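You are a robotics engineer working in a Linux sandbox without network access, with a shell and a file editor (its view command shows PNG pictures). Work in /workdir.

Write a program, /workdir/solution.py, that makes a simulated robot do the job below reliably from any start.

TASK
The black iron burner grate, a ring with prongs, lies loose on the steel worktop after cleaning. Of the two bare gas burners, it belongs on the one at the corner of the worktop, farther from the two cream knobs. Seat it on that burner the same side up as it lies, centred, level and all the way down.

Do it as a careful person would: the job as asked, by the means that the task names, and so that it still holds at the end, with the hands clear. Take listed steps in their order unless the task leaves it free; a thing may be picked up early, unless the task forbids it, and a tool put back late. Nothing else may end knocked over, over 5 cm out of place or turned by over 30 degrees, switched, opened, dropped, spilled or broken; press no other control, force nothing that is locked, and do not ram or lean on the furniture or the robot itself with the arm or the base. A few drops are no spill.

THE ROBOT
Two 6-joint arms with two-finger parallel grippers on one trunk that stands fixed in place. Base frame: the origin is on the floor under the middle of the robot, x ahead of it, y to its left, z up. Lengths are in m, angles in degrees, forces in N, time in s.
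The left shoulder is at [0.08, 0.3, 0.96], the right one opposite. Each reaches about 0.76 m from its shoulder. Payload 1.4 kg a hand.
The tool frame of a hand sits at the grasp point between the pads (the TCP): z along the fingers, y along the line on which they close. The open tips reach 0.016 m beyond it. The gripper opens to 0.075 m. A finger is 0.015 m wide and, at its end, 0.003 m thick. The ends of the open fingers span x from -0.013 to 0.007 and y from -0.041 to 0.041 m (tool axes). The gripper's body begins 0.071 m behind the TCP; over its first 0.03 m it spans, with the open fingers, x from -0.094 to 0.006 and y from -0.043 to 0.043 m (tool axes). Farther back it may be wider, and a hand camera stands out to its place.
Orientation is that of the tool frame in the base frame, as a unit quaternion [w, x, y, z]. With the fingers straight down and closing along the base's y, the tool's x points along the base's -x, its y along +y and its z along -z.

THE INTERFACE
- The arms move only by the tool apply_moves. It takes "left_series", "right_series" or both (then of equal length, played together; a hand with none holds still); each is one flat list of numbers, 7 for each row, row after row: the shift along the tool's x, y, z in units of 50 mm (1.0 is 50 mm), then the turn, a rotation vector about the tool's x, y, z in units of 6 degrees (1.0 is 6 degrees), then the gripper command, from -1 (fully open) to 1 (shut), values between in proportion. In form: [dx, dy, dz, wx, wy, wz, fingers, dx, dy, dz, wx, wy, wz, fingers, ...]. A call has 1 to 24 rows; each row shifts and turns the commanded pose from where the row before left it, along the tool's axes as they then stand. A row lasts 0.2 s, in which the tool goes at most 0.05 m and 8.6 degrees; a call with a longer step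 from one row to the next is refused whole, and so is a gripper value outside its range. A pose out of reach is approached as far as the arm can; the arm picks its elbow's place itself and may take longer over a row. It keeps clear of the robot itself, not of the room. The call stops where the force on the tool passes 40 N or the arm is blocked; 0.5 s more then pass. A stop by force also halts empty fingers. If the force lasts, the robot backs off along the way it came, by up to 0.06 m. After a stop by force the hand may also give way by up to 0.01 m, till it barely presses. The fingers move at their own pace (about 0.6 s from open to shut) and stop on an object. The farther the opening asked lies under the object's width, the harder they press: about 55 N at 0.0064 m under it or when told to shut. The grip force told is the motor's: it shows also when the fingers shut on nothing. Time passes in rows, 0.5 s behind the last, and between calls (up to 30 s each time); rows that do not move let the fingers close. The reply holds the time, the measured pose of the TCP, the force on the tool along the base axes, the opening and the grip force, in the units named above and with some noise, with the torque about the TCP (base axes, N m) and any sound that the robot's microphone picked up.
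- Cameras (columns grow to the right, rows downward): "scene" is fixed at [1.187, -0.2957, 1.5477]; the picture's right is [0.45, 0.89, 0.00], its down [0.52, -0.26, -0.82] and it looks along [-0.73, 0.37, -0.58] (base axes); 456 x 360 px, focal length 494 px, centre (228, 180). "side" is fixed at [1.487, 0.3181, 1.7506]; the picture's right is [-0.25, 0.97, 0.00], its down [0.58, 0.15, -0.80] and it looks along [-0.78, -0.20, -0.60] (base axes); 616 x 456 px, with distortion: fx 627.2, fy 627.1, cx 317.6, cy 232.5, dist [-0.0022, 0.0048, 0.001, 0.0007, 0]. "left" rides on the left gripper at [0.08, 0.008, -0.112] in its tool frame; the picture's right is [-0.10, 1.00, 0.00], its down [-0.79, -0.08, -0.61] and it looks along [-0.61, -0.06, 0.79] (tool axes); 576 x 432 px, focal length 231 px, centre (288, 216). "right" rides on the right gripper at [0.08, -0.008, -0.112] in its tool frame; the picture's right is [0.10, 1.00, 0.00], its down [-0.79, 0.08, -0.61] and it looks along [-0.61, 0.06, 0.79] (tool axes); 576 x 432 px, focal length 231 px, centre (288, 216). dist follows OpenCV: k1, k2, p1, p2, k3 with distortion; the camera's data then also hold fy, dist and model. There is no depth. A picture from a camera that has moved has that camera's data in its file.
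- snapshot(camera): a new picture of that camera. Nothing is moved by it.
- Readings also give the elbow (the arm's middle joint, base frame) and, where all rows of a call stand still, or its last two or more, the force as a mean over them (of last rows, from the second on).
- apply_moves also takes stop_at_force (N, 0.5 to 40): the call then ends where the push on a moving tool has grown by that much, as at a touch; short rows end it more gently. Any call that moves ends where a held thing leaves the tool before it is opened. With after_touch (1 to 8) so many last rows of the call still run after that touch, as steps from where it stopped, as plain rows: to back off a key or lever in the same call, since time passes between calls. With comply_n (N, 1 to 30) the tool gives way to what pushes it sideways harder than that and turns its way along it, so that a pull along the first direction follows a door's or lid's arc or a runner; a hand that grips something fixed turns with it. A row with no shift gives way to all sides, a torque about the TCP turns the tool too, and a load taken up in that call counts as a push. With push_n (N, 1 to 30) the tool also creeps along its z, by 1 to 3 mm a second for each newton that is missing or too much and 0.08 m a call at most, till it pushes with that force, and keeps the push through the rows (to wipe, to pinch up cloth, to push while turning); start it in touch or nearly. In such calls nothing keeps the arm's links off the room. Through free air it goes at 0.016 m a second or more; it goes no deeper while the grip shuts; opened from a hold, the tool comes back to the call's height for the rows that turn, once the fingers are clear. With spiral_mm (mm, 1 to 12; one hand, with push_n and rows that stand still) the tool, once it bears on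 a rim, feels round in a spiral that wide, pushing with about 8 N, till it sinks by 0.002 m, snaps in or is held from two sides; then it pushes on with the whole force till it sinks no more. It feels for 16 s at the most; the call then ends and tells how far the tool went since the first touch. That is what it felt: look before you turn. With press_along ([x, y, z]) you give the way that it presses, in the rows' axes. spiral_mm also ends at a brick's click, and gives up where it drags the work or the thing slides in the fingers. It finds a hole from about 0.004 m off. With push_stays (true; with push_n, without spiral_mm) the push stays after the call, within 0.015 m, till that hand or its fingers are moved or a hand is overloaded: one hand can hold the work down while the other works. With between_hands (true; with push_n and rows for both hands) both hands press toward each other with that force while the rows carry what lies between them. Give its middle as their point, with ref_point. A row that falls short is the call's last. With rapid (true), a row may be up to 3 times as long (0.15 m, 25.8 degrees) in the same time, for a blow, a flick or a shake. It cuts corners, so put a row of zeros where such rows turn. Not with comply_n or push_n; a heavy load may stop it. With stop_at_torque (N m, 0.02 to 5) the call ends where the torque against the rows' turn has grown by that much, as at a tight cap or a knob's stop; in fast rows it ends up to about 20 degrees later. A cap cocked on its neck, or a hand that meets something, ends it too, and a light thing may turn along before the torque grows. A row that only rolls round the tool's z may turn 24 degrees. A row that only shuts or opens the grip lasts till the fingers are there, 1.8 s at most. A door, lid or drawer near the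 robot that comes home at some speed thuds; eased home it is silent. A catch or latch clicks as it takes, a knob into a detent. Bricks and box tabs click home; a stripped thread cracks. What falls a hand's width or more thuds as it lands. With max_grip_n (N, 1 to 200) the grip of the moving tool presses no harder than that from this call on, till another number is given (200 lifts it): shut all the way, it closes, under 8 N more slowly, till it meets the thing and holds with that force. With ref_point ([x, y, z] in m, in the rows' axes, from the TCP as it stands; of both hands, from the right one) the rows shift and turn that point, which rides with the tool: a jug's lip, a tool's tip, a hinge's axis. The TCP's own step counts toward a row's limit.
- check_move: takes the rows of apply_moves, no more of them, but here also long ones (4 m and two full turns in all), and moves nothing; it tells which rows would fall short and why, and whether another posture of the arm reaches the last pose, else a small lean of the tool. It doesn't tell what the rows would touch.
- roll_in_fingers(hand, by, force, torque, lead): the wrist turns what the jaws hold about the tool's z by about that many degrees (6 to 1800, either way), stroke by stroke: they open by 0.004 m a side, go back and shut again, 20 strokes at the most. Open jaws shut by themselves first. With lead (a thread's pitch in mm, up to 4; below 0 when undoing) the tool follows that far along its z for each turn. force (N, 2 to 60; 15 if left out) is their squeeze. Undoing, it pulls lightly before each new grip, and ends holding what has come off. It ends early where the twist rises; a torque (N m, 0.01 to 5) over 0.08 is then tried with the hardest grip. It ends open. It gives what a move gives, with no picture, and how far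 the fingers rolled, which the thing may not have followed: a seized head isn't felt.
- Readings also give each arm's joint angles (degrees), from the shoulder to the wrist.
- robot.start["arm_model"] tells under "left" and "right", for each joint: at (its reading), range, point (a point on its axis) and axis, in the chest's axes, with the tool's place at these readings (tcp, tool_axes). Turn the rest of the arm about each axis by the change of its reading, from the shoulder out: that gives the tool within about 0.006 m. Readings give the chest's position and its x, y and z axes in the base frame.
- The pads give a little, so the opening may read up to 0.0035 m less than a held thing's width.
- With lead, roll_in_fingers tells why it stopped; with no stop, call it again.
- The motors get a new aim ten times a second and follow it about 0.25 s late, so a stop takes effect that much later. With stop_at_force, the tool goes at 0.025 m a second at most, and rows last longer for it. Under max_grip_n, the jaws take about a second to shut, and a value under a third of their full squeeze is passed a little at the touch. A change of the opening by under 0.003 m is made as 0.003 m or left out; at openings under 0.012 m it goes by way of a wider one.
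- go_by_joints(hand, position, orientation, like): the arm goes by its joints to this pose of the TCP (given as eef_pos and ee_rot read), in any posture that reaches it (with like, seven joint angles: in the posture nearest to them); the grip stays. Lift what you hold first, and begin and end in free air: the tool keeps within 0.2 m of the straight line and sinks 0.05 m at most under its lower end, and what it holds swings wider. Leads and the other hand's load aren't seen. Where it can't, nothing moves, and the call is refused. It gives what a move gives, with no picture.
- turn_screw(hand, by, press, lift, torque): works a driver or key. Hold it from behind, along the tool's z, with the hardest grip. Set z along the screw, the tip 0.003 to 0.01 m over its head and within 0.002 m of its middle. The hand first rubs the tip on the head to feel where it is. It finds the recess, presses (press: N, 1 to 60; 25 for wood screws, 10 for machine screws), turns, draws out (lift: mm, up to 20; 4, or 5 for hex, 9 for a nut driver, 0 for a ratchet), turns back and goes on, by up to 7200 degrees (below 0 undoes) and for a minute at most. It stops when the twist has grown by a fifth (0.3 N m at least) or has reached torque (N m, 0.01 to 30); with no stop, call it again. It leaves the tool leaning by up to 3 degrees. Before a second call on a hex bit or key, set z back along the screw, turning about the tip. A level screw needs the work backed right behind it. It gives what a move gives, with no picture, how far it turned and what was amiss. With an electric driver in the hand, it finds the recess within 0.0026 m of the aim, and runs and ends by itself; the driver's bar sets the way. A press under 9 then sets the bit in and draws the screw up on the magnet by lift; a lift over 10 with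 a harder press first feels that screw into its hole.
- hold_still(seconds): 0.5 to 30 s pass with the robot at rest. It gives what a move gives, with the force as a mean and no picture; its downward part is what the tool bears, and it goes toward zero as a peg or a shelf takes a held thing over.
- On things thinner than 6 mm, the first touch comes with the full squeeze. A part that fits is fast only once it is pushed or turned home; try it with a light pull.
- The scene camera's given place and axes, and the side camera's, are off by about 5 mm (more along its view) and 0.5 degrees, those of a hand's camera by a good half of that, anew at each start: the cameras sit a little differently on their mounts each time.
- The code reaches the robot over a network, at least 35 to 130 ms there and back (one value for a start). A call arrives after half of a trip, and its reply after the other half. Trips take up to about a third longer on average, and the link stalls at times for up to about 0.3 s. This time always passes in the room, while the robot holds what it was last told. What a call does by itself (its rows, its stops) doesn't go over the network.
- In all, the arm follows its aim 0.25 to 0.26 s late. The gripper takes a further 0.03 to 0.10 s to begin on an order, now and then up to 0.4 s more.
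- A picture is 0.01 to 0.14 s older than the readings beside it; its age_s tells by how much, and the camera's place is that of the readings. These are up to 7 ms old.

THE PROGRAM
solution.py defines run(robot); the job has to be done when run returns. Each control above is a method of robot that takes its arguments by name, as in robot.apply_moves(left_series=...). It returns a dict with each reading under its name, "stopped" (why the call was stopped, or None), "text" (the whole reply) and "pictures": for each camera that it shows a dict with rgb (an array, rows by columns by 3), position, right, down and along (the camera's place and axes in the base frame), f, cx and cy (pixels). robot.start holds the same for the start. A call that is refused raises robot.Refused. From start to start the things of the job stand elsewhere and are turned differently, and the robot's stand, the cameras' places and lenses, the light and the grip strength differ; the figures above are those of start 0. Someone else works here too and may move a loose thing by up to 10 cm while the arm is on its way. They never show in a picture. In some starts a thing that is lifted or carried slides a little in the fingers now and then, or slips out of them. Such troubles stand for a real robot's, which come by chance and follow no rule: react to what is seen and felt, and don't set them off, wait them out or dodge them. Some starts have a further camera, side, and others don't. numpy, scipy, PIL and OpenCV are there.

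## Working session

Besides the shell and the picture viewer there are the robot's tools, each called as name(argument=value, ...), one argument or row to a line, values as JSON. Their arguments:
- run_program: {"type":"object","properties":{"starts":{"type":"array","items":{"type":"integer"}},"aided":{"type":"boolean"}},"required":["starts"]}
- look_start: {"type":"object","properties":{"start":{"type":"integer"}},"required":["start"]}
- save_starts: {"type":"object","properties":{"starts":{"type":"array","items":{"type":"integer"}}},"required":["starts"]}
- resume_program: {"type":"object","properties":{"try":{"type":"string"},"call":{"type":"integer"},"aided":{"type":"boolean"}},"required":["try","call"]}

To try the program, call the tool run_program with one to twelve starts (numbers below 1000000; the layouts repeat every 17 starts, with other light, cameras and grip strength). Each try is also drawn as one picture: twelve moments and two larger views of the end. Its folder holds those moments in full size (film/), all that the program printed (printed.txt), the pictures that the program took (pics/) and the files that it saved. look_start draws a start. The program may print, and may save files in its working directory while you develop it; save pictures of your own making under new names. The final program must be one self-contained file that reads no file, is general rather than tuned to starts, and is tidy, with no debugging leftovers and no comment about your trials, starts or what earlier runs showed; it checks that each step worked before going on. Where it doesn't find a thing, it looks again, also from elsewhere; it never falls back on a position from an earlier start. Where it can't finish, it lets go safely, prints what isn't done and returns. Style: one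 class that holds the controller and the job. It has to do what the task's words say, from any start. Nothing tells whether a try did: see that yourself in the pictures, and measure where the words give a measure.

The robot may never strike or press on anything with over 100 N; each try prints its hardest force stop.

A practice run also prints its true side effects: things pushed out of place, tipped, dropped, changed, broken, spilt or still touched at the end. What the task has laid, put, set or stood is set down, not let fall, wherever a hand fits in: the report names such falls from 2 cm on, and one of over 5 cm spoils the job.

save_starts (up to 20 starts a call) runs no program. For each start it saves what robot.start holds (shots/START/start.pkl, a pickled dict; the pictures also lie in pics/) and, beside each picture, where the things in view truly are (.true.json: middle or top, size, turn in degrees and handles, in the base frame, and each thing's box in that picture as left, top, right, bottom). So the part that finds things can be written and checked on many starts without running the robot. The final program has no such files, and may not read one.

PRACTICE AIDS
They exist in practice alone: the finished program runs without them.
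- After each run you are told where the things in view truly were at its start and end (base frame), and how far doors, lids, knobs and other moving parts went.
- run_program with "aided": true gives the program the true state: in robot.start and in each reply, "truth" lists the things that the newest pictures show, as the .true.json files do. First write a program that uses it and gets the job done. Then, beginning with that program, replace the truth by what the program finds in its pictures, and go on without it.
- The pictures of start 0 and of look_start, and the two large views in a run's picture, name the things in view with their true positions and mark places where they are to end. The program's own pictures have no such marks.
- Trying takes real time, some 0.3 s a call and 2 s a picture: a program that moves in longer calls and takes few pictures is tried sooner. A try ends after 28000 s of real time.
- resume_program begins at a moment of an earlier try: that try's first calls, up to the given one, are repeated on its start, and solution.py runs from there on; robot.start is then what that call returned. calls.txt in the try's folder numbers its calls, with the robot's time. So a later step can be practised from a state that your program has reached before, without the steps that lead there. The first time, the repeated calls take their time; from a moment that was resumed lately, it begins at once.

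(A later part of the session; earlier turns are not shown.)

```bash
cd /workdir; cat > tr.sh <<'E'
sed -E 's/ +/ /g; s/\[ /[/g; s/ \]/]/g' runs/$1/trace.txt
E
bash tr.sh 005_start0 | head -90
```

```text
 1.6 park l n 5 p[0.393 0.3 0.998] e[-0.7 0.1 -1.5][-0. -0.1 -0.] lag[-0. 0.9 -1.3 0.9 0. -0.] m62 F4 w75.1 | [0.615, -0.113] y-146.0 t0 [0.91, 0.933]
 1.6 park r n 5 p[0.398 -0.298 1.] e[-0.3 0.3 0.4][0. -0.1 -0.] lag[-0. 0.7 -0.7 0.4 -0. -0.] m60 F8 w75.1 | [0.615, -0.113] y-146.0 t0 [0.91, 0.933]
 6.0 park l n19 p[0.138 0.589 1.02] e[0.3 -1. 0.1][-0.1 0.2 0.2] lag[0.3 -0.5 0.6 -0.6 0.4 0.2] m165 F4 w75.1 | [0.615, -0.113] y-146.0 t0 [0.91, 0.933]
 6.0 park r n19 p[0.138 -0.589 1.02] e[0.2 1. 0.][0.3 0.1 0.] lag[-0.2 -0.6 0.7 -0.7 0. 0.1] m164 F2 w75.1 | [0.615, -0.113] y-146.0 t0 [0.91, 0.933]
 survey scene [0.6128 -0.1164 0.9063] rel[-12.1 -320.1] yaw34.5 sh0.90 n805 true[-14. -320.]
 survey side [0.6156 -0.1079 0.9059] rel[-15.4 -319.7] yaw34.0 sh0.95 n769 true[-14. -320.]
== right tilt35 az35 at[0.56 -0.04 0.924] step[-0.064 0.046] 47 to[-0.045 -0.21]
 16.1 take r n29 p[0.532 -0.059 1.024] e[-0.4 0.4 1.][0.3 0.1 -0.] lag[0.1 0.5 -0.3 0.1 0.2 -0.3] m17 F7 w75.1 | [0.615, -0.113] y-146.0 t0 [0.91, 0.933]
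 sight fing0.68[-1.3 -0.1 -1.7] sh[0.9, 0.9, 0.9, 0.9, 0.9, 0.9] n539 doubt0.3 d[3.3 11.9 6.3][2.7 -0.1 1.3]
 18.0 take r n 4 p[0.542 -0.045 0.958] e[-0.8 -0.1 -7.8][-0.6 0.5 0.] lag[-0. -0.3 -0.1 -0. -0.4 0.1] m40 F1 w75.1 | [0.615, -0.113] y-146.0 t0 [0.91, 0.933]
 18.8 take r n 1 p[0.544 -0.044 0.97] e[0.9 1.5 4.4][0.1 -0.4 0.1] lag[-0.2 -1. 0.2 -0.3 -0.4 0.1] m37 F10 w75.1 | [0.615, -0.113] y-146.0 t0 [0.91, 0.933]
 19.6 take r n 1 p[0.543 -0.046 0.965] e[-0.7 -1. -0.7][0. 0.1 -0.] lag[-0.1 -0.8 0.4 -0.3 -0.3 0.1] m40 F12 w75.1 | [0.615, -0.113] y-146.0 t0 [0.91, 0.933]
 sight fing0.61[-1.6 0.4 -1.4] sh[0.87] n409 doubt0.3 d[1.2 -4.6 0.3][0.3 -0.4 -0.2]
 21.0 take r n 4 p[0.563 -0.036 0.94] e[-0.7 -1. 5.4][0.3 -0.3 0.] lag[-0.1 0.8 -0.4 -0.5 -0.2 0.2] m35 F8 w75.1 | [0.615, -0.113] y-146.0 t0 [0.91, 0.933]
 21.8 take r n 1 p[0.565 -0.033 0.938] e[2. 1.6 3.2][0.5 -0.6 0.2] lag[-0. 0.7 -0.2 -0. 0.1 0.3] m35 F12 w75.1 | [0.615, -0.113] y-146.0 t0 [0.91, 0.933]
 22.6 take r n 1 p[0.563 -0.036 0.934] e[-0.2 -0.7 -0.7][-0.2 0.2 -0.2] lag[-0. 0.6 0.2 0.1 -0. 0.2] m35 F8 w75.1 | [0.615, -0.113] y-146.0 t0 [0.91, 0.933]
 sight fing0.75[-1.7 0.1 -1.5] sh[0.84] n266 doubt0.4 d[-0.9 -1. -0.4][-0.3 0.4 0.2]
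 24.1 set_grip r n 3 p[0.563 -0.036 0.932] e[-0.5 -1.3 -1.9][-0.2 0.3 -0.] lag[0. 0.6 -0.1 0.2 0.1 0.3] m35 F4 w57.1 | [0.615, -0.113] y-146.0 t0 [0.91, 0.933]
 25.7 carry r n 5 p[0.564 -0.037 0.952] e[0.7 -0.8 1.2][0.2 0.3 -0.1] lag[0.2 -2.7 -1.4 -5.1 3.2 -2.4] m27 F12 w57.1 | [0.615, -0.114] y-146.0 t2 [0.926, 0.956]
 29.2 carry r n15 p[0.5 0.009 0.953] e[1. -0.3 2.8][0.3 0.2 -0.5] lag[0.1 -2.6 -1.6 -5.5 0.2 -2.8] m20 F9 w57.1 | [0.591, -0.007] y-99.0 t1 [0.926, 0.953]
 30.8 carry r n 5 p[0.502 0.011 0.937] e[2.7 1.3 0.3][0.5 0.1 0.1] lag[0.2 -4.2 -0.1 -6.1 0.6 -2.2] m25 F12 w57.1 | [0.593, -0.004] y-98.0 t0 [0.91, 0.934]
 31.7 carry r n 1 p[0.5 0.01 0.936] e[1.2 0.9 -0.2][0.4 -0.1 0.2] lag[0.2 -4.3 -0.1 -5.9 1.1 -2.] m27 F9 w57.1 | [0.591, -0.005] y-98.0 t0 [0.91, 0.934]
 32.5 carry r n 1 p[0.5 0.01 0.937] e[0.6 0. 0.3][0.4 -0.2 0.] lag[0.3 -4. -0.7 -5.2 1.4 -2.] m28 F11 w57.1 | [0.591, -0.006] y-98.0 t0 [0.91, 0.934]
 34.5 carry r n 7 p[0.499 0.007 0.936] e[0.3 -2.2 3.9][-0.6 -0.6 -0.2] lag[-0.1 1. -0.4 -0.1 -1. 0.1] m22 F1 w57.1 | [0.59, -0.006] y-98.0 t1 [0.909, 0.937]
 35.3 let_go r n 1 p[0.499 0.008 0.936] e[-0.3 0.2 0.1][-0.2 -0. 0.2] lag[-0.1 -0.1 0.3 -0.3 -0.1 0.1] m21 F2 w57.1 | [0.59, -0.006] y-98.0 t1 [0.909, 0.937]
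 36.6 set_grip r n 3 p[0.499 0.008 0.936] e[-0.5 0.4 0.][-0.2 -0. 0.2] lag[-0.1 -0.1 0.2 -0.2 -0.1 0.1] m21 F1 w75.1 | [0.59, -0.006] y-98.0 t0 [0.91, 0.933]
 38.3 let_go r n 5 p[0.497 -0.016 0.991] e[0.2 0.2 2.][-0. -0.6 -0.2] lag[-0.2 1.4 -1.7 1.3 -0.5 -0.3] m9 F3 w75.1 | [0.59, -0.006] y-98.0 t0 [0.91, 0.933]
 39.2 park r n 1 p[0.491 -0.019 0.977] e[-5.7 -2.9 -23.1][-2. 3.5 0.2] lag[-0.1 -0.6 0.1 -0. -0.2 0.1] m3 F10 w75.1 | [0.59, -0.006] y-98.0 t0 [0.91, 0.933]
 47.6 park r n36 p[0.138 -0.588 1.02] e[0.6 1.6 -0.2][0.3 0.1 0.5] lag[-0.2 -0.5 0.5 -0.1 0.3 0.4] m165 F4 w75.1 | [0.59, -0.006] y-98.0 t0 [0.91, 0.933]
 survey scene [0.587 -0.0096 0.9063] rel[-38. -213.3] yaw82.3 sh0.94 n738 true[-39. -213.]
 survey side [0.5909 -0.0008 0.9059] rel[-40.1 -212.6] yaw81.8 sh0.95 n747 true[-39. -213.]
== left tilt40 az-8 at[0.604 0.091 0.924] step[0.039 0.213] 0 to[-0. -0.]
 56.6 take l n29 p[0.566 0.097 1.021] e[-0.1 1.1 1.4][0.1 0.1 0.] lag[-0.2 0.3 0.2 -0.4 -0.2 -0.2] m24 F10 w75.1 | [0.59, -0.006] y-98.0 t0 [0.91, 0.933]
 sight fing0.85[-1. -0.9 2.6] sh[0.88, 0.87, 0.87, 0.87, 0.87, 0.87] n501 doubt0.3 d[-2.8 -3.1 -3.1][-0.6 2.9 1.1]
 58.7 take l n 5 p[0.574 0.092 0.951] e[-2. 0.1 0.][0.6 0.1 -0.1] lag[0.3 0.7 0.3 -0.6 0.6 -0.3] m39 F2 w75.1 | [0.59, -0.006] y-98.0 t0 [0.91, 0.933]
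 sight fing0.74[-1.2 -0.7 2.6] sh[0.88] n401 doubt0.4 d[4.1 2.8 0.7][-0. -0.1 0.3]
 60.3 take l n 5 p[0.602 0.09 0.922] e[-1.6 -0.9 2.1][0.2 0.1 0.3] lag[0.3 0.6 -0.2 -0.9 0.5 0.4] m27 F9 w75.1 | [0.59, -0.006] y-98.0 t0 [0.91, 0.933]
 61.1 take l n 1 p[0.606 0.09 0.922] e[1.8 -1.1 1.6][0. -0.6 -0.1] lag[0.4 0.7 0.3 -0.3 0.6 0.2] m28 F2 w75.1 | [0.59, -0.006] y-98.0 t0 [0.91, 0.933]
 61.9 take l n 1 p[0.604 0.091 0.92] e[0.6 0. -0.][-0.1 -0.1 -0.] lag[0.3 0.7 0. 0.5 0.5 0.1] m28 F3 w74.8 | [0.59, -0.006] y-98.0 t0 [0.91, 0.933]
 sight fing0.63[-1. -0.8 2.6] sh[0.76] n227 doubt0.5 d[1.5 0.2 1.9][-0.1 0.4 -0.]
 63.4 set_grip l n 3 p[0.604 0.09 0.92] e[0.2 -0.5 -0.][-0.3 0. -0.2] lag[0.3 0.7 0.1 0.3 0.2 0.1] m28 F5 w57.1 | [0.59, -0.006] y-98.0 t0 [0.91, 0.934]
 65.2 carry l n 6 p[0.601 0.092 0.931] e[-2.7 1.4 -6.9][0.3 1.2 -0.2] lag[0.2 -3.6 -2.6 -5.6 3. -2.6] m24 F10 w57.1 | [0.586, -0.003] y-98.0 t2 [0.915, 0.95]
 66.0 carry l n 1 p[0.605 0.09 0.937] e[1. -0.4 -0.8][-0.2 0.2 -0.1] lag[0.1 -4.4 -1.8 -6.4 2.6 -2.6] m22 F13 w57.1 | [0.589, -0.004] y-98.0 t2 [0.923, 0.955]
 69.1 carry l n13 p[0.643 0.303 0.942] e[-0.5 -0.3 4.6][-0.2 -0.1 0.5] lag[0.3 -2.4 -1.8 -4.4 4.2 -1.8] m20 F12 w57.1 | [0.628, 0.212] y-97.0 t1 [0.93, 0.958]
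 69.9 carry l n 1 p[0.644 0.303 0.942] e[0.6 -0.6 3.6][-0.2 -0.5 -0.3] lag[0.2 -2.1 -1.1 -4.7 3.8 -2.1] m21 F10 w57.1 | [0.629, 0.212] y-98.0 t1 [0.929, 0.959]
 71.5 carry l n 5 p[0.643 0.303 0.927] e[-0.1 -0.4 3.2][-0. -0.3 -0.5] lag[0.3 -2.9 -0.8 -5. 3.8 -2.4] m26 F12 w57.1 | [0.628, 0.212] y-98.0 t1 [0.914, 0.942]
 72.2 carry l n 1 p[0.643 0.303 0.923] e[-0.1 -0.1 -0.8][-0.1 -0.3 -0.3] lag[0.2 -2.1 -1.9 -4.1 3.5 -2.7] m28 F6 w57.1 | [0.628, 0.212] y-98.0 t1 [0.91, 0.939]
 74.2 carry l n 7 p[0.64 0.304 0.92] e[-2.8 0.2 -0.1][-0.3 0.5 -0.4] lag[-0.3 -0.3 0.2 -0.8 -0.7 -0.2] m29 F4 w57.1 | [0.626, 0.214] y-98.0 t0 [0.908, 0.934]
 75.0 let_go l n 1 p[0.64 0.304 0.92] e[-0.1 0.1 0.1][-0.2 0. -0.2] lag[-0.1 -0. 0. -0.1 -0.3 -0.1] m29 F2 w57.1 | [0.626, 0.214] y-98.0 t0 [0.908, 0.934]
 76.4 set_grip l n 3 p[0.64 0.304 0.92] e[0. 0.3 0.2][-0.3 0. -0.2] lag[-0.1 -0.1 0.2 -0.1 -0.4 -0.1] m29 F3 w75.1 | [0.626, 0.214] y-98.0 t0 [0.908, 0.932]
 78.0 let_go l n 5 p[0.618 0.306 0.969] e[1.5 -1.2 -2.8][-0.1 0.1 0.1] lag[0.2 -1. -0.2 0.4 0.1 0.3] m28 F2 w75.1 | [0.626, 0.214] y-98.0 t0 [0.908, 0.932]
 78.9 park l n 2 p[0.617 0.307 1.003] e[0.1 -0.6 2.6][-0.2 -0.5 0.1] lag[0.1 1.1 -1.2 0.9 -0. 0.3] m15 F7 w75.1 | [0.626, 0.214] y-98.0 t0 [0.908, 0.932]
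 84.3 park l n24 p[0.139 0.59 1.02] e[1.2 0.4 -0.3][0.1 -0.1 -0.2] lag[0.2 -0.5 0.4 0.5 -0.2 -0.1] m165 F3 w75.1 | [0.626, 0.214] y-98.0 t0 [0.908, 0.932]
 survey scene [0.6223 0.2092 0.9063] rel[-2.6 5.5] yaw81.9 sh0.91 n194 true[-3. 7.]
 survey side [0.629 0.2189 0.9059] rel[-2. 7.1] yaw81.5 sh0.84 n156 true[-3. 7.]
== left tilt40 az-8 at[0.635 0.301 0.924] step[0.002 -0.006] 0 to[0. -0.]
 91.6 take l n24 p[0.596 0.308 1.02] e[-1. 1.5 0.3][-0. 0. 0.2] lag[-0.3 0.7 -0.8 0.3 0.1 0.1] m34 F8 w75.1 | [0.626, 0.214] y-98.0 t0 [0.908, 0.932]
 sight fing0.87[-1. -0.5 2.8] sh[0.91, 0.91, 0.91, 0.91, 0.91, 0.91] n181 doubt1.0 d[1.5 -0.5 -3.1][-1.7 2.9 0.6]
 93.7 take l n 5 p[0.611 0.307 0.951] e[-1.5 1.5 1.1][0.7 -0.1 -0.2] lag[0. 1. -0.1 -0.1 0.5 -0.7] m45 F1 w75.1 | [0.626, 0.214] y-98.0 t0 [0.908, 0.932]
 sight fing0.79[-1.1 -0.6 1.8] sh[0.88] n177 doubt0.6 d[3.5 3.2 0.3][-0.2 -0. 0.2]
 95.5 take l n 5 p[0.64 0.306 0.921] e[-0.4 2.1 3.3][0.2 -0.3 -0.1] lag[-0.3 0.9 -0.6 -0.4 0. -0.4] m32 F2 w75.1 | [0.626, 0.214] y-98.0 t0 [0.908, 0.932]
 96.3 take l n 1 p[0.641 0.305 0.92] e[1.5 0.5 1.8][0. -0.5 -0.] lag[-0.3 1. -0.7 0.1 -0.1 -0.4] m32 F11 w75.1 | [0.626, 0.214] y-98.0 t0 [0.908, 0.932]
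 97.1 take l n 1 p[0.641 0.304 0.92] e[1.4 0.2 1.9][0.2 -0.4 0.] lag[-0.2 1. -0.4 0.6 0.2 -0.5] m32 F2 w75.1 | [0.626, 0.214] y-98.0 t0 [0.908, 0.932]
 97.9 take l n 1 p[0.641 0.304 0.919] e[1.4 0.2 1.6][0.1 -0.3 -0.] lag[-0.2 0.8 0.4 0.6 0.3 -0.5] m31 F5 w75.1 | [0.626, 0.214] y-98.0 t0 [0.908, 0.932]
 98.9 take l n 1 p[0.641 0.304 0.919] e[1. 0.3 1.2][0.1 -0.4 -0.] lag[-0.2 0.9 0.6 1. 0.4 -0.6] m32 F7 w75.1 | [0.626, 0.214] y-98.0 t0 [0.908, 0.932]
 99.7 take l n 1 p[0.641 0.304 0.919] e[1. 0.3 1.4][0.1 -0.5 0.] lag[-0.2 1.4 -0.2 1.7 0.4 -0.6] m33 F3 w75.1 | [0.626, 0.214] y-98.0 t0 [0.908, 0.932]
 sight fing0.76[-0.8 -0.6 2.] sh[0.88] n106 doubt0.6 d[1.2 0. 1.6][-0.1 0.2 -0.1]
101.3 set_grip l n 3 p[0.641 0.305 0.919] e[1.2 0.8 1.3][0.3 -0.5 0.1] lag[-0.2 1.3 -0.2 1.7 0.7 -0.7] m33 F3 w57.1 | [0.626, 0.216] y-98.0 t0 [0.908, 0.932]
103.3 carry l n 6 p[0.637 0.303 0.93] e[-4.4 -2.3 -6.6][-0.3 1.8 0.] lag[0.1 -2.6 -1.7 -4.1 4.1 -2.8] m24 F10 w57.1 | [0.62, 0.211] y-98.0 t3 [0.913, 0.952]
104.1 carry l n 1 p[0.64 0.303 0.929] e[-1.4 -2.2 -8.][-0.3 0.7 0.1] lag[0.3 -3.7 -2. -3.7 4.1 -2.4] m26 F13 w57.1 | [0.623, 0.211] y-98.0 t2 [0.914, 0.947]
104.9 carry l n 1 p[0.64 0.304 0.937] e[-1.2 -0.4 -0.3][-0.1 0.6 0.] lag[0.3 -4. -1.9 -4.3 4. -2.3] m24 F11 w57.1 | [0.623, 0.213] y-99.0 t2 [0.922, 0.955]
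105.7 carry l n 1 p[0.641 0.301 0.937] e[-2.7 2.5 -0.][-0.3 0.3 -0.] lag[-0.3 -2.2 -3.5 -3.5 3.5 -2.8] m24 F13 w57.1 | [0.624, 0.213] y-98.0 t2 [0.922, 0.956]
107.2 carry l n 5 p[0.642 0.3 0.93] e[-1.5 1.6 7.][-0.3 0.1 -0.2] lag[-0.3 -3. -0.6 -5.5 3.3 -2.8] m27 F6 w57.1 | [0.626, 0.212] y-98.0 t2 [0.914, 0.95]
108.0 carry l n 1 p[0.644 0.299 0.924] e[0.1 0.6 1.][-0.2 -0.4 -0.2] lag[-0.4 -2.2 -1.5 -4.5 3. -2.9] m29 F9 w57.1 | [0.627, 0.211] y-99.0 t2 [0.907, 0.945]
110.0 carry l n 7 p[0.64 0.3 0.92] e[-3. 1.7 0.9][0.1 0.2 -0.2] lag[-0.3 0.2 -0.3 -0.4 -0.3 -0.3] m32 F5 w57.1 | [0.625, 0.211] y-99.0 t0 [0.908, 0.932]
110.8 let_go l n 1 p[0.64 0.301 0.92] e[-0.1 0.5 0.2][-0.1 0.1 -0.] lag[-0.1 -0.1 0.3 -0.3 -0.2 -0.] m32 F7 w57.1 | [0.625, 0.211] y-99.0 t0 [0.908, 0.932]
112.1 set_grip l n 3 p[0.64 0.3 0.92] e[0. 0.2 0.1][-0.1 0.1 -0.] lag[-0.1 -0.2 0.3 -0.3 -0.1 -0.] m32 F4 w75.1 | [0.625, 0.211] y-99.0 t0 [0.908, 0.932]
113.7 let_go l n 5 p[0.616 0.303 0.968] e[-0.1 -1.1 -3.9][0. 0.6 -0.] lag[0.2 -1.1 -0. -0. 0.2 0.2] m32 F9 w75.1 | [0.625, 0.211] y-99.0 t0 [0.908, 0.932]
114.7 park l n 2 p[0.617 0.304 1.003] e[1. -0.6 2.8][0.1 -0.4 -0.1] lag[0.2 0.4 0.1 0.1 0.2 0.1] m17 F7 w75.1 | [0.625, 0.211] y-99.0 t0 [0.908, 0.932]
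120.1 park l n24 p[0.139 0.591 1.019] e[1.5 1.1 -0.7][-0. -0.2 -0.2] lag[0.2 -0.8 0.5 0.6 -0.3 -0.1] m165 F4 w75.1 | [0.625, 0.211] y-99.0 t0 [0.908, 0.932]
 survey scene [0.6212 0.2065 0.9063] rel[-3.7 2.8] yaw81.6 sh0.91 n199 true[-4. 4.]
 survey side [0.6282 0.2163 0.9059] rel[-2.9 4.5] yaw81.2 sh0.86 n165 true[-4. 4.]
== left tilt40 az-8 at[0.635 0.298 0.924] step[0.003 -0.004] 0 to[0. -0.]
127.4 take l n24 p[0.597 0.306 1.021] e[0.2 2.3 1.][0.2 -0. 0.1] lag[-0.3 0.4 -0.1 -0. 0.2 -0.1] m34 F12 w75.1 | [0.625, 0.211] y-99.0 t0 [0.908, 0.932]
 sight fing0.88[-0.8 -0.7 2.1] sh[0.88, 0.88, 0.87, 0.87, 0.88, 0.87] n176 doubt1.1 d[1.1 -0.3 -2.8][-1.7 3.1 0.4]
129.6 take l n 5 p[0.611 0.304 0.948] e[-1.2 1.5 -1.9][0.6 0.2 -0.1] lag[-0. 0.7 -0.1 -0.1 0.5 -0.6] m44 F9 w75.1 | [0.625, 0.211] y-99.0 t0 [0.908, 0.932]
 sight fing0.75[-1.4 -1.7 1.8] sh[0.87] n171 doubt0.6 d[3.4 3.7 0.3][-0.2 -0.1 0.5]
131.3 take l n 5 p[0.638 0.304 0.92] e[-0.2 2. 1.9][0.3 -0.2 -0.] lag[-0.2 0.7 -0.5 -0.4 0.2 -0.4] m33 F13 w75.1 | [0.625, 0.211] y-99.0 t0 [0.908, 0.932]
132.1 take l n 1 p[0.64 0.303 0.92] e[1.3 1.3 2.4][0.3 -0.5 0.1] lag[-0.2 0.9 -0.5 -0. 0.4 -0.4] m33 F1 w75.1 | [0.625, 0.211] y-99.0 t0 [0.908, 0.932]
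132.8 take l n 1 p[0.64 0.303 0.92] e[1.1 1. 1.7][0. -0.4 0.] lag[-0.3 0.9 -0.4 0.4 0.4 -0.5] m33 F2 w75.1 | [0.625, 0.211] y-99.0 t0 [0.908, 0.932]
```

View /workdir/runs/005_start0/film.png

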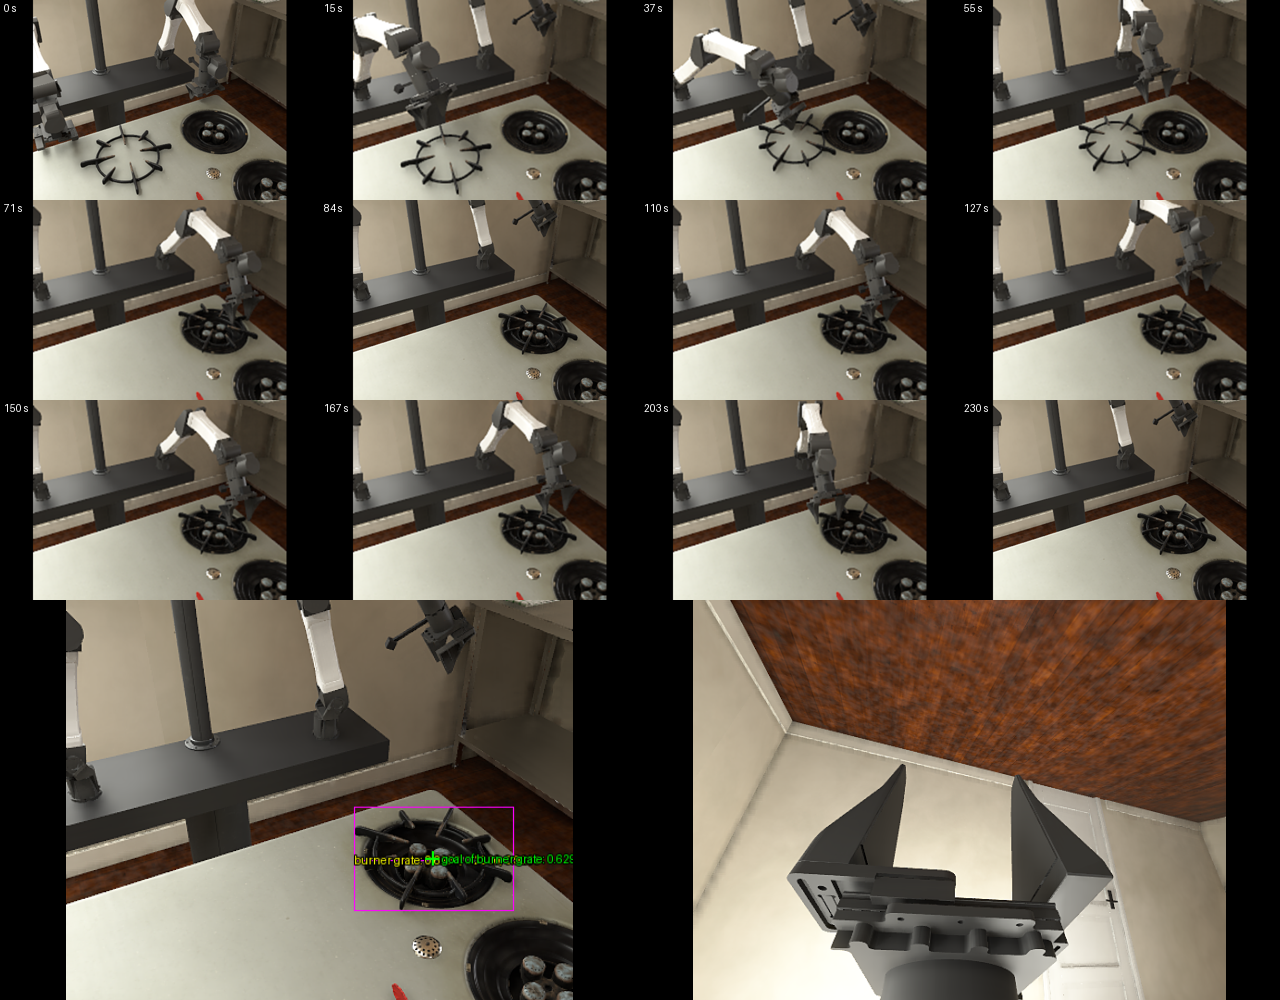

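```bash
cd /workdir; bash tr.sh 005_start5 | grep -v -E "park|let_go" | head -64 | cut -c1-200; echo; bash tr.sh 005_start10 | grep -v -E "park|let_go| take " | head -48| cut -c1-200
```

```text
 survey scene [0.6726 -0.2132 0.9196] rel[-1. -329.4] yaw14.7 sh0.98 n757 true[-1. -331.]
 survey side [0.6738 -0.2248 0.9112] rel[-1.4 -330.3] yaw14.6 sh0.91 n719 true[-1. -331.]
== right tilt48 az15 at[0.649 -0.124 0.938] step[-0.109 0.104] 66 to[-0.045 -0.15]
 16.2 take r n28 p[0.606 -0.136 1.029] e[-0.1 -1. 1.3][0.1 0.1 -0.3] lag[0.2 0.5 -0.2 -0. 0.1 -0.1] m37 F8 w75.0 | [0.678, -0.224] y-165.0 t0 [0.91, 0.933]
 sight fing0.78[-1.4 -1.1 0.4] sh[0.28, 0.86, 0.86, 0.86, 0.86, 0.85] n467 doubt0.4 d[14.4 -3. 11.2][0. -4.3 2.]
 18.1 take r n 4 p[0.628 -0.136 0.976] e[-0.3 0.4 4.4][-0.1 -0.2 0.] lag[-0.2 0.8 0.9 -0.8 -0.2 -0.] m63 F3 w75.0 | [0.747, -0.161] y-165.0 t0 [0.91, 0.933]
 19.0 take r n 1 p[0.627 -0.136 0.969] e[-1.3 0.3 -2.][-0.2 0.3 -0.] lag[-0.3 0.8 0.5 -0.7 -0.4 0.] m65 F2 w75.0 | [0.747, -0.161] y-165.0 t0 [0.91, 0.933]
 sight fing0.77[-1.7 -0.8 0.6] sh[0.21] n75 doubt1.0 d[-3.8 -2.1 4.4][0.5 0.7 2.8]
 21.2 set_grip r n 3 p[0.627 -0.136 0.97] e[-0.5 -0.2 0.2][-0.1 -0. -0.] lag[-0. 0.1 -0.2 0. -0.1 0.] m65 F3 w75.0 | [0.747, -0.161] y-165.0 t0 [0.91, 0.933]
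 survey scene [0.7413 -0.1499 0.9196] rel[67.8 -266.1] yaw14.7 sh0.97 n784 true[68. -268.]
 survey side [0.7422 -0.1618 0.9112] rel[66.9 -267.4] yaw14.6 sh0.88 n706 true[68. -268.]
== right tilt45 az15 at[0.63 -0.179 0.94] step[-0.077 -0.02] 0 to[-0.016 -0.287]
 39.2 take r n26 p[0.59 -0.191 1.034] e[1. -1.3 1.4][-0.1 -0.3 -0.1] lag[0.2 0.6 -0.4 0.3 -0.1 0.] m47 F12 w75.0 | [0.747, -0.161] y-165.0 t0 [0.91, 0.933]
 sight fing0.79[-1.9 -1.1 0.9] sh[0.37, 0.88, 0.88, 0.88, 0.88, 0.88] n589 doubt0.5 d[10.9 -2. 16.4][-0.4 -4.5 2.2]
 41.1 take r n 4 p[0.611 -0.193 0.977] e[-0.4 0.7 3.][-0.1 0.1 -0.2] lag[-0.3 0.6 1.1 -1.1 -0.4 -0.2] m75 F4 w75.0 | [0.747, -0.161] y-165.0 t0 [0.91, 0.933]
 sight fing0.60[-1.7 -0.9 0.6] sh[0.81] n356 doubt0.5 d[-4.6 -5. -1.4][-0.2 -0.1 -0.6]
 42.8 take r n 4 p[0.635 -0.189 0.949] e[-0.8 0.5 2.8][-0. 0.1 0.1] lag[-0.1 0.7 -0.1 -0.9 0.1 0.1] m66 F10 w75.0 | [0.747, -0.161] y-165.0 t0 [0.91, 0.933]
 43.6 take r n 1 p[0.638 -0.189 0.947] e[2. 0.2 0.7][-0.1 -0.6 -0.1] lag[-0.2 0.6 0.3 -0.2 -0.1 0.1] m67 F7 w75.0 | [0.747, -0.161] y-165.0 t0 [0.91, 0.933]
 44.4 take r n 1 p[0.635 -0.19 0.944] e[-1.4 -1.1 -2.3][-0.1 0.6 -0.1] lag[-0.1 0.4 0.3 -0.2 -0.1 0.2] m67 F5 w75.0 | [0.747, -0.161] y-165.0 t0 [0.91, 0.933]
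 45.2 take r n 1 p[0.636 -0.189 0.945] e[0. -0.1 -0.8][0. 0.1 0.] lag[-0.1 0.1 0.3 -0.6 -0.1 0.2] m67 F4 w75.0 | [0.747, -0.161] y-165.0 t0 [0.91, 0.933]
 sight fing0.46[-1.7 -1.2 0.4] sh[0.85] n253 doubt0.5 d[-2.5 0.7 -1.2][0.1 -0. 0.4]
 47.2 set_grip r n 3 p[0.636 -0.189 0.945] e[-0.1 0.2 -0.8][0. 0.2 0.3] lag[-0. 0. 0.5 -0.8 0.1 0.3] m67 F2 w5.9 | [0.747, -0.161] y-165.0 t0 [0.91, 0.933]
 50.1 pull r n11 p[0.565 -0.206 0.945] e[6.2 3.1 -0.7][0.4 -1.6 0.1] lag[-0.3 -1.1 0.3 2. -0.2 -0.2] m140 F7 w5.9 | [0.677, -0.177] y-165.0 t0 [0.91, 0.934]
 52.5 set_grip r n 3 p[0.565 -0.205 0.944] e[0.3 0.7 -0.5][-0. -0. 0.1] lag[-0.1 -0.1 0.1 0.1 -0. 0.1] m140 F1 w75.0 | [0.677, -0.177] y-165.0 t0 [0.91, 0.933]
 survey scene [0.6711 -0.167 0.9196] rel[-2.4 -283.2] yaw14.8 sh0.98 n761 true[-2. -284.]
 survey side [0.6724 -0.1784 0.9112] rel[-2.8 -283.9] yaw14.7 sh0.90 n707 true[-2. -284.]
== right tilt48 az15 at[0.695 -0.256 0.938] step[-0.061 0.13] -14 to[-0.045 -0.15]
 69.0 take r n26 p[0.653 -0.27 1.03] e[1.2 -1.8 1.8][-0. -0.3 -0.3] lag[0.2 0.4 -0.1 0.3 -0.2 -0.2] m15 F17 w75.0 | [0.677, -0.177] y-165.0 t0 [0.91, 0.933]
 sight fing0.91[-1.5 -1.2 1.3] sh[0.5, 0.86, 0.87, 0.86, 0.87, 0.87] n503 doubt0.3 d[11.7 -11.2 5.1][-1.5 -4.8 2.1]
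 71.0 take r n 4 p[0.678 -0.274 0.964] e[-0. 0.7 -7.7][-0.1 0.8 -0.3] lag[-0.3 -0.2 0.6 -0.4 -0.5 -0.3] m37 F2 w75.0 | [0.677, -0.177] y-165.0 t0 [0.91, 0.933]
 71.8 take r n 1 p[0.678 -0.274 0.968] e[0.1 0.5 -4.1][-0.1 0.3 0.1] lag[-0.3 -1.4 0.4 -0.2 -0.5 -0.2] m38 F4 w75.0 | [0.677, -0.177] y-165.0 t0 [0.91, 0.933]
 72.6 take r n 1 p[0.678 -0.274 0.974] e[0.5 0.3 2.7][-0.1 -0.2 0.] lag[-0.3 -1.3 0.7 -0.4 -0.6 -0.1] m37 F9 w75.0 | [0.677, -0.177] y-165.0 t0 [0.91, 0.933]
 sight fing0.84[-1.9 -1. 0.8] sh[0.75] n287 doubt0.4 d[-4.7 -3.6 -0.9][-0.3 -0.1 -0.4]
 74.2 take r n 4 p[0.704 -0.271 0.959] e[1.2 -1. 12.1][0.2 -1.5 0.2] lag[0.1 0.8 -1. 1. 0.2 0.1] m25 F10 w75.0 | [0.677, -0.177] y-165.0 t0 [0.91, 0.933]
 75.0 take r n 1 p[0.704 -0.271 0.953] e[1. -1.1 5.8][0.1 -0.4 -0.1] lag[0.2 0.6 0.2 0.2 0.2 0.] m23 F2 w75.0 | [0.677, -0.177] y-165.0 t0 [0.91, 0.933]
 75.8 take r n 1 p[0.702 -0.269 0.943] e[-0.7 0.4 -3.5][-0.1 0.4 0.] lag[0.1 0.4 0.8 -0.3 0.1 0.1] m24 F4 w75.0 | [0.677, -0.177] y-165.0 t0 [0.91, 0.933]
 76.7 take r n 1 p[0.702 -0.27 0.944] e[-0.9 0.1 -3.3][-0.1 0.4 -0.1] lag[0. -0. 0.2 -0.3 -0.2 0.] m24 F1 w75.0 | [0.677, -0.177] y-165.0 t0 [0.91, 0.933]
 77.5 take r n 1 p[0.705 -0.27 0.951] e[2.3 -0.2 4.3][0. -0.6 -0.1] lag[0. -0.3 0.6 -0.3 -0.3 -0.1] m23 F1 w75.0 | [0.677, -0.177] y-165.0 t0 [0.91, 0.933]
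 78.3 take r n 1 p[0.702 -0.27 0.942] e[-0.5 -0.2 -4.8][0. 0.4 0.1] lag[0.1 -0.7 1. -0.2 -0.2 -0.] m24 F7 w75.0 | [0.677, -0.177] y-165.0 t0 [0.91, 0.933]
 sight fing0.74[-1.6 -1.2 0.8] sh[0.55] n124 doubt0.6 d[-3.8 1.5 -2.8][0.1 0.5 0.1]
 79.3 take r n 1 p[0.702 -0.269 0.943] e[2.4 -0.4 -0.9][-0. -0.6 0.1] lag[0.1 -0.9 1. 0.7 -0.2 0.1] m27 F10 w75.0 | [0.677, -0.177] y-165.0 t0 [0.91, 0.933]
 80.1 take r n 1 p[0.697 -0.269 0.942] e[-2.3 -0.6 -1.6][0.1 0.6 -0.] lag[0.2 -0.7 0.3 0.6 -0.1 0.] m27 F6 w75.0 | [0.677, -0.177] y-165.0 t0 [0.91, 0.933]
 81.0 take r n 1 p[0.699 -0.268 0.95] e[-0.1 -0.1 6.6][-0. -0.2 -0.] lag[0.2 -0.3 0.9 -0.8 -0.1 0.] m25 F9 w75.0 | [0.677, -0.177] y-165.0 t0 [0.91, 0.933]
 81.8 take r n 1 p[0.699 -0.269 0.942] e[-0. -0.3 -1.5][0.2 -0.1 0.1] lag[0.3 0.1 1.1 -0.2 0.1 0.] m27 F13 w75.0 | [0.677, -0.177] y-165.0 t0 [0.91, 0.933]
 82.6 take r n 1 p[0.698 -0.268 0.943] e[-1.7 -0. -0.6][-0.1 0.3 -0.] lag[0.2 0.4 -0.1 0.1 0.1 0.1] m27 F3 w75.0 | [0.677, -0.177] y-165.0 t0 [0.91, 0.933]
 83.5 take r n 1 p[0.699 -0.268 0.943] e[0.1 0.2 -0.3][0. 0. 0.] lag[0.2 0.6 -0.1 -0.1 0.1 0.1] m26 F8 w75.0 | [0.677, -0.177] y-165.0 t0 [0.91, 0.933]
 sight fing0.75[-1.6 -1.1 0.8] sh[0.66] n159 doubt0.5 d[0.1 1.3 -0.5][-0. 0. -0.]
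 85.2 set_grip r n 3 p[0.7 -0.267 0.943] e[0.5 1.5 -0.5][0.1 0.2 0.2] lag[0.1 0.2 0.6 -0.6 0.2 0.1] m25 F8 w57.2 | [0.677, -0.178] y-165.0 t0 [0.91, 0.933]
 87.1 carry r n 6 p[0.701 -0.266 0.965] e[1.2 0.9 4.1][-0.4 -0.7 -0.2] lag[-0.2 -2.2 -2.4 -4.5 -3.8 3.2] m17 F18 w57.2 | [0.677, -0.175] y-165.0 t2 [0.926, 0.959]
 87.9 carry r n 1 p[0.701 -0.266 0.964] e[1. 0.8 3.4][-0.2 -0.5 -0.1] lag[-0.3 -2.1 -2. -4.5 -4. 3.2] m17 F16 w57.2 | [0.677, -0.175] y-165.0 t2 [0.926, 0.959]
 90.3 carry r n 9 p[0.641 -0.138 0.951] e[2.1 -0.3 -9.7][0.1 0.7 0.2] lag[0.3 -4.4 -1.5 -6.7 -1.5 3.2] m53 F12 w57.2 | [0.64, -0.051] y-179.0 t1 [0.912, 0.938]
 91.1 carry r n 1 p[0.639 -0.138 0.96] e[0.2 -0.7 -1.3][0.3 0.2 0.3] lag[0.5 -4.2 -1.7 -6.2 -0.9 3.3] m54 F14 w57.2 | [0.639, -0.052] y-179.0 t1 [0.919, 0.947]
 92.8 carry r n 5 p[0.638 -0.136 0.949] e[-0.9 0.8 1.8][0.3 0.2 -0.2] lag[0.2 -3.6 -1.2 -7.4 -1.6 2.8] m58 F8 w57.2 | [0.638, -0.05] y-179.0 t1 [0.909, 0.937]
 93.6 carry r n 1 p[0.638 -0.136 0.948] e[-0.6 1.5 1.3][0.3 -0. -0.] lag[0.1 -3.2 -1.3 -7.3 -1.5 2.4] m59 F5 w57.3 | [0.639, -0.05] y-179.0 t1 [0.909, 0.937]
 94.4 carry r n 1 p[0.639 -0.137 0.948] e[0.2 0.7 1.1][0.5 -0.2 -0.1] lag[0.1 -2.8 -1.5 -7. -1.3 2.1] m59 F6 w57.2 | [0.639, -0.049] y-179.0 t1 [0.909, 0.937]
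 96.5 carry r n 7 p[0.637 -0.136 0.943] e[-1.2 1. 0.2][2.1 0.5 0.] lag[0.6 0.8 -0. -0.5 1.9 -1.5] m59 F4 w57.2 | [0.639, -0.05] y-179.0 t0 [0.91, 0.935]
 98.7 set_grip r n 3 p[0.637 -0.136 0.943] e[-0.1 -0.2 -0.1][0.4 0.1 -0.2] lag[0.1 0. -0.1 0. 0.1 -0.4] m59 F3 w75.0 | [0.639, -0.049] y-179.0 t0 [0.91, 0.933]
 survey scene [0.6333 -0.0396 0.9196] rel[-40.2 -155.8] yaw0.9 sh0.95 n633 true[-40. -156.]
 survey side [0.6347 -0.0507 0.9112] rel[-40.6 -156.3] yaw0.9 sh0.92 n553 true[-40. -156.]
== left tilt48 az1 at[0.632 0.053 0.938] step[0.04 0.156] 0 to[0. -0.]
117.7 take l n31 p[0.588 0.053 1.029] e[1. 0.6 1.3][-0.2 0.4 -0.] lag[-0.3 -0.6 2. -1.3 -0.5 -0.] m10 F9 w75.0 | [0.639, -0.049] y-179.0 t0 [0.91, 0.933]
 sight fing0.87[-1.4 -3.7 2.2] sh[0.22, 0.87, 0.87, 0.87, 0.87, 0.87] n348 doubt0.8 d[3. -1.9 -18.3][4. 0.4 -2.3]
119.9 take l n 5 p[0.608 0.048 0.953] e[-0.9 -0.5 0.2][-0.2 0.4 0.] lag[-0. 0.3 1.2 -1.2 -0.4 0.4] m22 F2 w75.0 | [0.639, -0.049] y-179.0 t0 [0.91, 0.933]
 sight fing0.79[-1.4 -3.7 2.1] sh[0.77] n236 doubt0.6 d[1.1 -2.6 0.5][-0.1 -0. 0.2]

 survey scene [0.5689 -0.1686 0.9178] rel[-52.8 -229.8] yaw13.0 sh0.90 n819 true[-53. -228.]
 survey side [0.5726 -0.1709 0.9168] rel[-51.1 -229.7] yaw13.3 sh0.88 n689 true[-53. -228.]
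== right tilt48 az13 at[0.59 -0.259 0.936] step[0.032 0.227] -12 to[0. 0.]
 sight fing0.92[3.5 1.5 0.2] sh[0.83, 0.83, 0.83, 0.83, 0.83, 0.83] n437 doubt0.3 d[10.6 -0.8 -6.9][-0.4 -0.5 -0.5]
 sight fing0.89[3.4 1.3 -0.2] sh[0.76] n265 doubt0.5 d[-0.5 0.5 -0.8][-0. 0.1 -0.2]
 sight fing0.72[3.3 1.5 -0.1] sh[0.72] n111 doubt0.6 d[-2.2 -0.4 0.8][0.4 0.3 -0.2]
 20.1 set_grip r n 3 p[0.599 -0.259 0.928] e[0.5 0.5 -0.6][0.2 0.3 -0.2] lag[0.1 0.4 0.1 -1. 0.3 0.2] m110 F5 w57.3 | [0.576, -0.172] y-77.0 t0 [0.91, 0.934]
 22.1 carry r n 6 p[0.601 -0.258 0.944] e[1.8 0.5 -1.7][-0.3 0.1 -0.2] lag[-0.3 -3.2 -2.2 -5.1 -3.6 3.4] m100 F10 w57.3 | [0.577, -0.169] y-77.0 t2 [0.922, 0.954]
 25.5 carry r n14 p[0.634 -0.03 0.952] e[2.6 1.7 5.7][0.4 -0.6 -0.2] lag[0.1 -3.7 -0.2 -8.1 -0.9 3.2] m7 F16 w57.3 | [0.632, 0.059] y-90.0 t2 [0.927, 0.958]
 26.2 carry r n 1 p[0.633 -0.03 0.939] e[1.4 0.9 -7.][0.1 0.2 -0.3] lag[0.1 -5.2 -0.6 -7.8 -1. 2.8] m9 F9 w57.3 | [0.63, 0.058] y-90.0 t1 [0.912, 0.943]
 27.0 carry r n 1 p[0.631 -0.031 0.945] e[0.2 -0. -1.3][0.1 0. -0.2] lag[0.1 -5.2 -1.1 -7.2 -1.1 2.6] m9 F10 w57.3 | [0.629, 0.057] y-90.0 t1 [0.918, 0.949]
 28.6 carry r n 5 p[0.63 -0.032 0.935] e[-1.4 -0.5 2.4][0.1 -0.1 -0.3] lag[0. -4.4 -1.3 -7.9 -1.2 2.5] m15 F14 w57.3 | [0.627, 0.056] y-90.0 t1 [0.909, 0.937]
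 29.4 carry r n 1 p[0.63 -0.032 0.934] e[-0.9 -0.3 1.8][0. -0.1 -0.1] lag[-0. -3.1 -2.7 -7.7 -1.4 2.5] m14 F9 w57.3 | [0.627, 0.056] y-90.0 t1 [0.909, 0.938]
 30.1 carry r n 1 p[0.631 -0.032 0.934] e[-0.5 -0.8 1.9][0.2 -0.1 -0.2] lag[0.1 -2.7 -3.2 -7.4 -1.4 2.3] m15 F9 w57.3 | [0.628, 0.057] y-90.0 t1 [0.909, 0.938]
 30.9 carry r n 1 p[0.632 -0.031 0.936] e[0.4 0.5 3.9][0. -0.4 0.2] lag[0. -2.6 -2.7 -7.3 -1.4 2.6] m14 F10 w57.3 | [0.629, 0.057] y-89.0 t1 [0.911, 0.94]
 31.7 carry r n 1 p[0.632 -0.031 0.934] e[1. 0.6 2.2][-0.1 -0.1 0.2] lag[0. -3.2 -0.8 -8.2 -1.4 2.9] m12 F18 w57.3 | [0.629, 0.058] y-89.0 t1 [0.91, 0.938]
 32.5 carry r n 1 p[0.634 -0.03 0.934] e[2.5 1.2 1.6][0.1 -0.6 0.2] lag[0. -4.2 -0.2 -7.8 -1.4 3.2] m13 F8 w57.3 | [0.631, 0.058] y-89.0 t1 [0.908, 0.938]
 34.5 carry r n 7 p[0.629 -0.032 0.93] e[-1.9 -0.9 1.7][0.4 0.9 0.2] lag[0.3 0.4 0.5 -1.3 1. -0.4] m11 F4 w57.3 | [0.628, 0.056] y-89.0 t0 [0.908, 0.933]
 37.0 set_grip r n 3 p[0.63 -0.033 0.93] e[0.6 -0.8 0.6][0.2 -0.2 -0.2] lag[0.1 0.4 -0.7 0.6 0. -0.1] m11 F1 w74.9 | [0.628, 0.056] y-89.0 t0 [0.908, 0.932]
 survey scene [0.6205 0.0581 0.9178] rel[-1.2 -3.] yaw0.6 sh0.92 n173 true[-1. -1.]
 survey side [0.6231 0.0552 0.9168] rel[-0.6 -3.5] yaw0.9 sh0.88 n142 true[-1. -1.]
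== left tilt40 az1 at[0.62 0.151 0.936] step[0.001 0.003] 0 to[0. 0.]
 sight fing0.84[0.8 0.2 -0.5] sh[0.9, 0.9, 0.9, 0.9, 0.89, 0.9] n186 doubt0.8 d[3.9 -1.4 -8.8][2.6 -0.7 -2.9]
 sight fing0.81[1.1 -0. -0.6] sh[0.86] n164 doubt0.6 d[-0.5 -1.2 -0.6][-0. -0.3 0.]
 sight fing0.69[1.7 -0.2 -1.] sh[0.88] n103 doubt0.6 d[0.4 -0.1 -0.1][-0.1 0.2 0.2]
 63.9 set_grip l n 3 p[0.627 0.147 0.931] e[0. -0.1 0.6][-0. 0.2 -0.1] lag[0.1 0.3 0.3 -0.2 -0.4 0.1] m31 F8 w57.3 | [0.628, 0.057] y-89.0 t0 [0.908, 0.932]
 65.8 carry l n 6 p[0.627 0.149 0.949] e[-0.1 2. -0.5][0.5 0.3 0.3] lag[0.1 -3. -1.9 -5.6 2.6 -2.5] m24 F13 w57.3 | [0.627, 0.058] y-89.0 t1 [0.921, 0.952]
 66.6 carry l n 1 p[0.628 0.151 0.948] e[-0.6 0.6 -1.1][0.4 0.3 0.4] lag[0.3 -3. -2. -5.6 2.8 -2.2] m25 F6 w57.3 | [0.627, 0.06] y-89.0 t1 [0.921, 0.952]
 68.1 carry l n 5 p[0.627 0.151 0.934] e[-0.9 1. -1.2][0.5 0.7 0.4] lag[0.2 -3.8 -0.6 -6.7 2.7 -2.1] m29 F6 w57.3 | [0.627, 0.06] y-89.0 t1 [0.908, 0.937]
 68.9 carry l n 1 p[0.627 0.151 0.935] e[-0.9 0.8 -0.7][0.3 0.2 0.1] lag[0.3 -4. -0.9 -6.7 2.9 -2.1] m31 F8 w57.3 | [0.626, 0.06] y-89.0 t1 [0.908, 0.937]
 71.0 carry l n 7 p[0.625 0.151 0.931] e[-3.2 0.4 0.1][-0.2 0.9 -0.4] lag[-0.2 0.6 0.3 -1.3 -0.8 -0.1] m31 F4 w57.3 | [0.625, 0.062] y-90.0 t0 [0.908, 0.932]
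 73.1 set_grip l n 3 p[0.625 0.151 0.932] e[-0.1 0.3 0.1][0. 0.1 0.] lag[-0. -0.1 0.2 -0.2 -0. -0.] m30 F5 w74.9 | [0.625, 0.062] y-90.0 t0 [0.908, 0.932]
 survey scene [0.6179 0.0645 0.9178] rel[-3.8 3.4] yaw0.4 sh0.92 n180 true[-4. 5.]
 survey side [0.6205 0.0615 0.9168] rel[-3.3 2.8] yaw0.7 sh0.91 n194 true[-4. 5.]
== left tilt40 az1 at[0.619 0.154 0.935] step[0.004 -0.003] 0 to[0. -0.]
 sight fing0.81[0.8 0.1 -0.9] sh[0.89, 0.89, 0.9, 0.89, 0.89, 0.89] n178 doubt0.9 d[1. 1.5 -7.5][2.6 -0.5 -3.]
 sight fing0.79[1. 0.4 -0.8] sh[0.87] n176 doubt0.6 d[0.5 -0.7 -1.][-0.1 -0.6 0.]
 sight fing0.68[1.2 0.1 -0.9] sh[0.86] n104 doubt0.7 d[-0.3 0.8 -0.3][-0.1 0.3 0.1]
 97.7 set_grip l n 3 p[0.628 0.155 0.93] e[2.6 0.8 -0.1][0.2 -0.3 -0.1] lag[0.1 0.5 -0.4 0.4 0.3 -0.2] m35 F5 w57.3 | [0.625, 0.064] y-90.0 t0 [0.908, 0.932]
 99.5 carry l n 6 p[0.63 0.155 0.948] e[1.7 0.2 -0.8][0.3 -0.2 -0.1] lag[0.2 -2.6 -2.9 -4.9 2.6 -2.8] m29 F14 w57.3 | [0.626, 0.064] y-90.0 t2 [0.922, 0.954]
100.3 carry l n 1 p[0.632 0.152 0.954] e[1.2 0.4 5.6][0. -0.7 -0.2] lag[0.1 -1.8 -3. -5. 2.4 -2.8] m26 F15 w57.3 | [0.629, 0.063] y-90.0 t2 [0.927, 0.963]
101.1 carry l n 1 p[0.632 0.151 0.951] e[0.8 -0.3 3.][-0.2 -0.4 0.1] lag[0.1 -1.7 -2.5 -4.9 2.5 -2.6] m26 F6 w57.3 | [0.629, 0.063] y-89.0 t2 [0.925, 0.96]
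102.7 carry l n 5 p[0.633 0.153 0.934] e[1.5 1. -0.2][0. -0. 0.2] lag[-0. -2.8 -1.4 -5.9 2.5 -2.7] m30 F6 w57.3 | [0.63, 0.063] y-89.0 t2 [0.908, 0.94]
103.4 carry l n 1 p[0.633 0.151 0.934] e[1.3 -0.3 -0.][-0. -0. 0.] lag[-0. -3.6 -0.8 -6.2 2.6 -2.7] m30 F8 w57.3 | [0.63, 0.063] y-89.0 t2 [0.908, 0.94]
105.4 carry l n 7 p[0.631 0.152 0.93] e[-0.5 0.4 -0.2][0. 0.1 -0.4] lag[-0.2 0.6 -0.2 -0.2 -0.4 -0.2] m32 F8 w57.3 | [0.628, 0.064] y-90.0 t0 [0.908, 0.932]
107.6 set_grip l n 3 p[0.631 0.152 0.931] e[0.1 0.4 0.4][-0. 0. 0.] lag[-0. 0. 0.1 -0.1 -0. -0.] m31 F3 w74.9 | [0.628, 0.064] y-90.0 t0 [0.908, 0.932]
 survey scene [0.621 0.0656 0.9178] rel[-0.7 4.5] yaw0.2 sh0.90 n190 true[-1. 7.]
 survey side [0.6236 0.0626 0.9168] rel[-0.1 3.9] yaw0.5 sh0.90 n190 true[-1. 7.]
```

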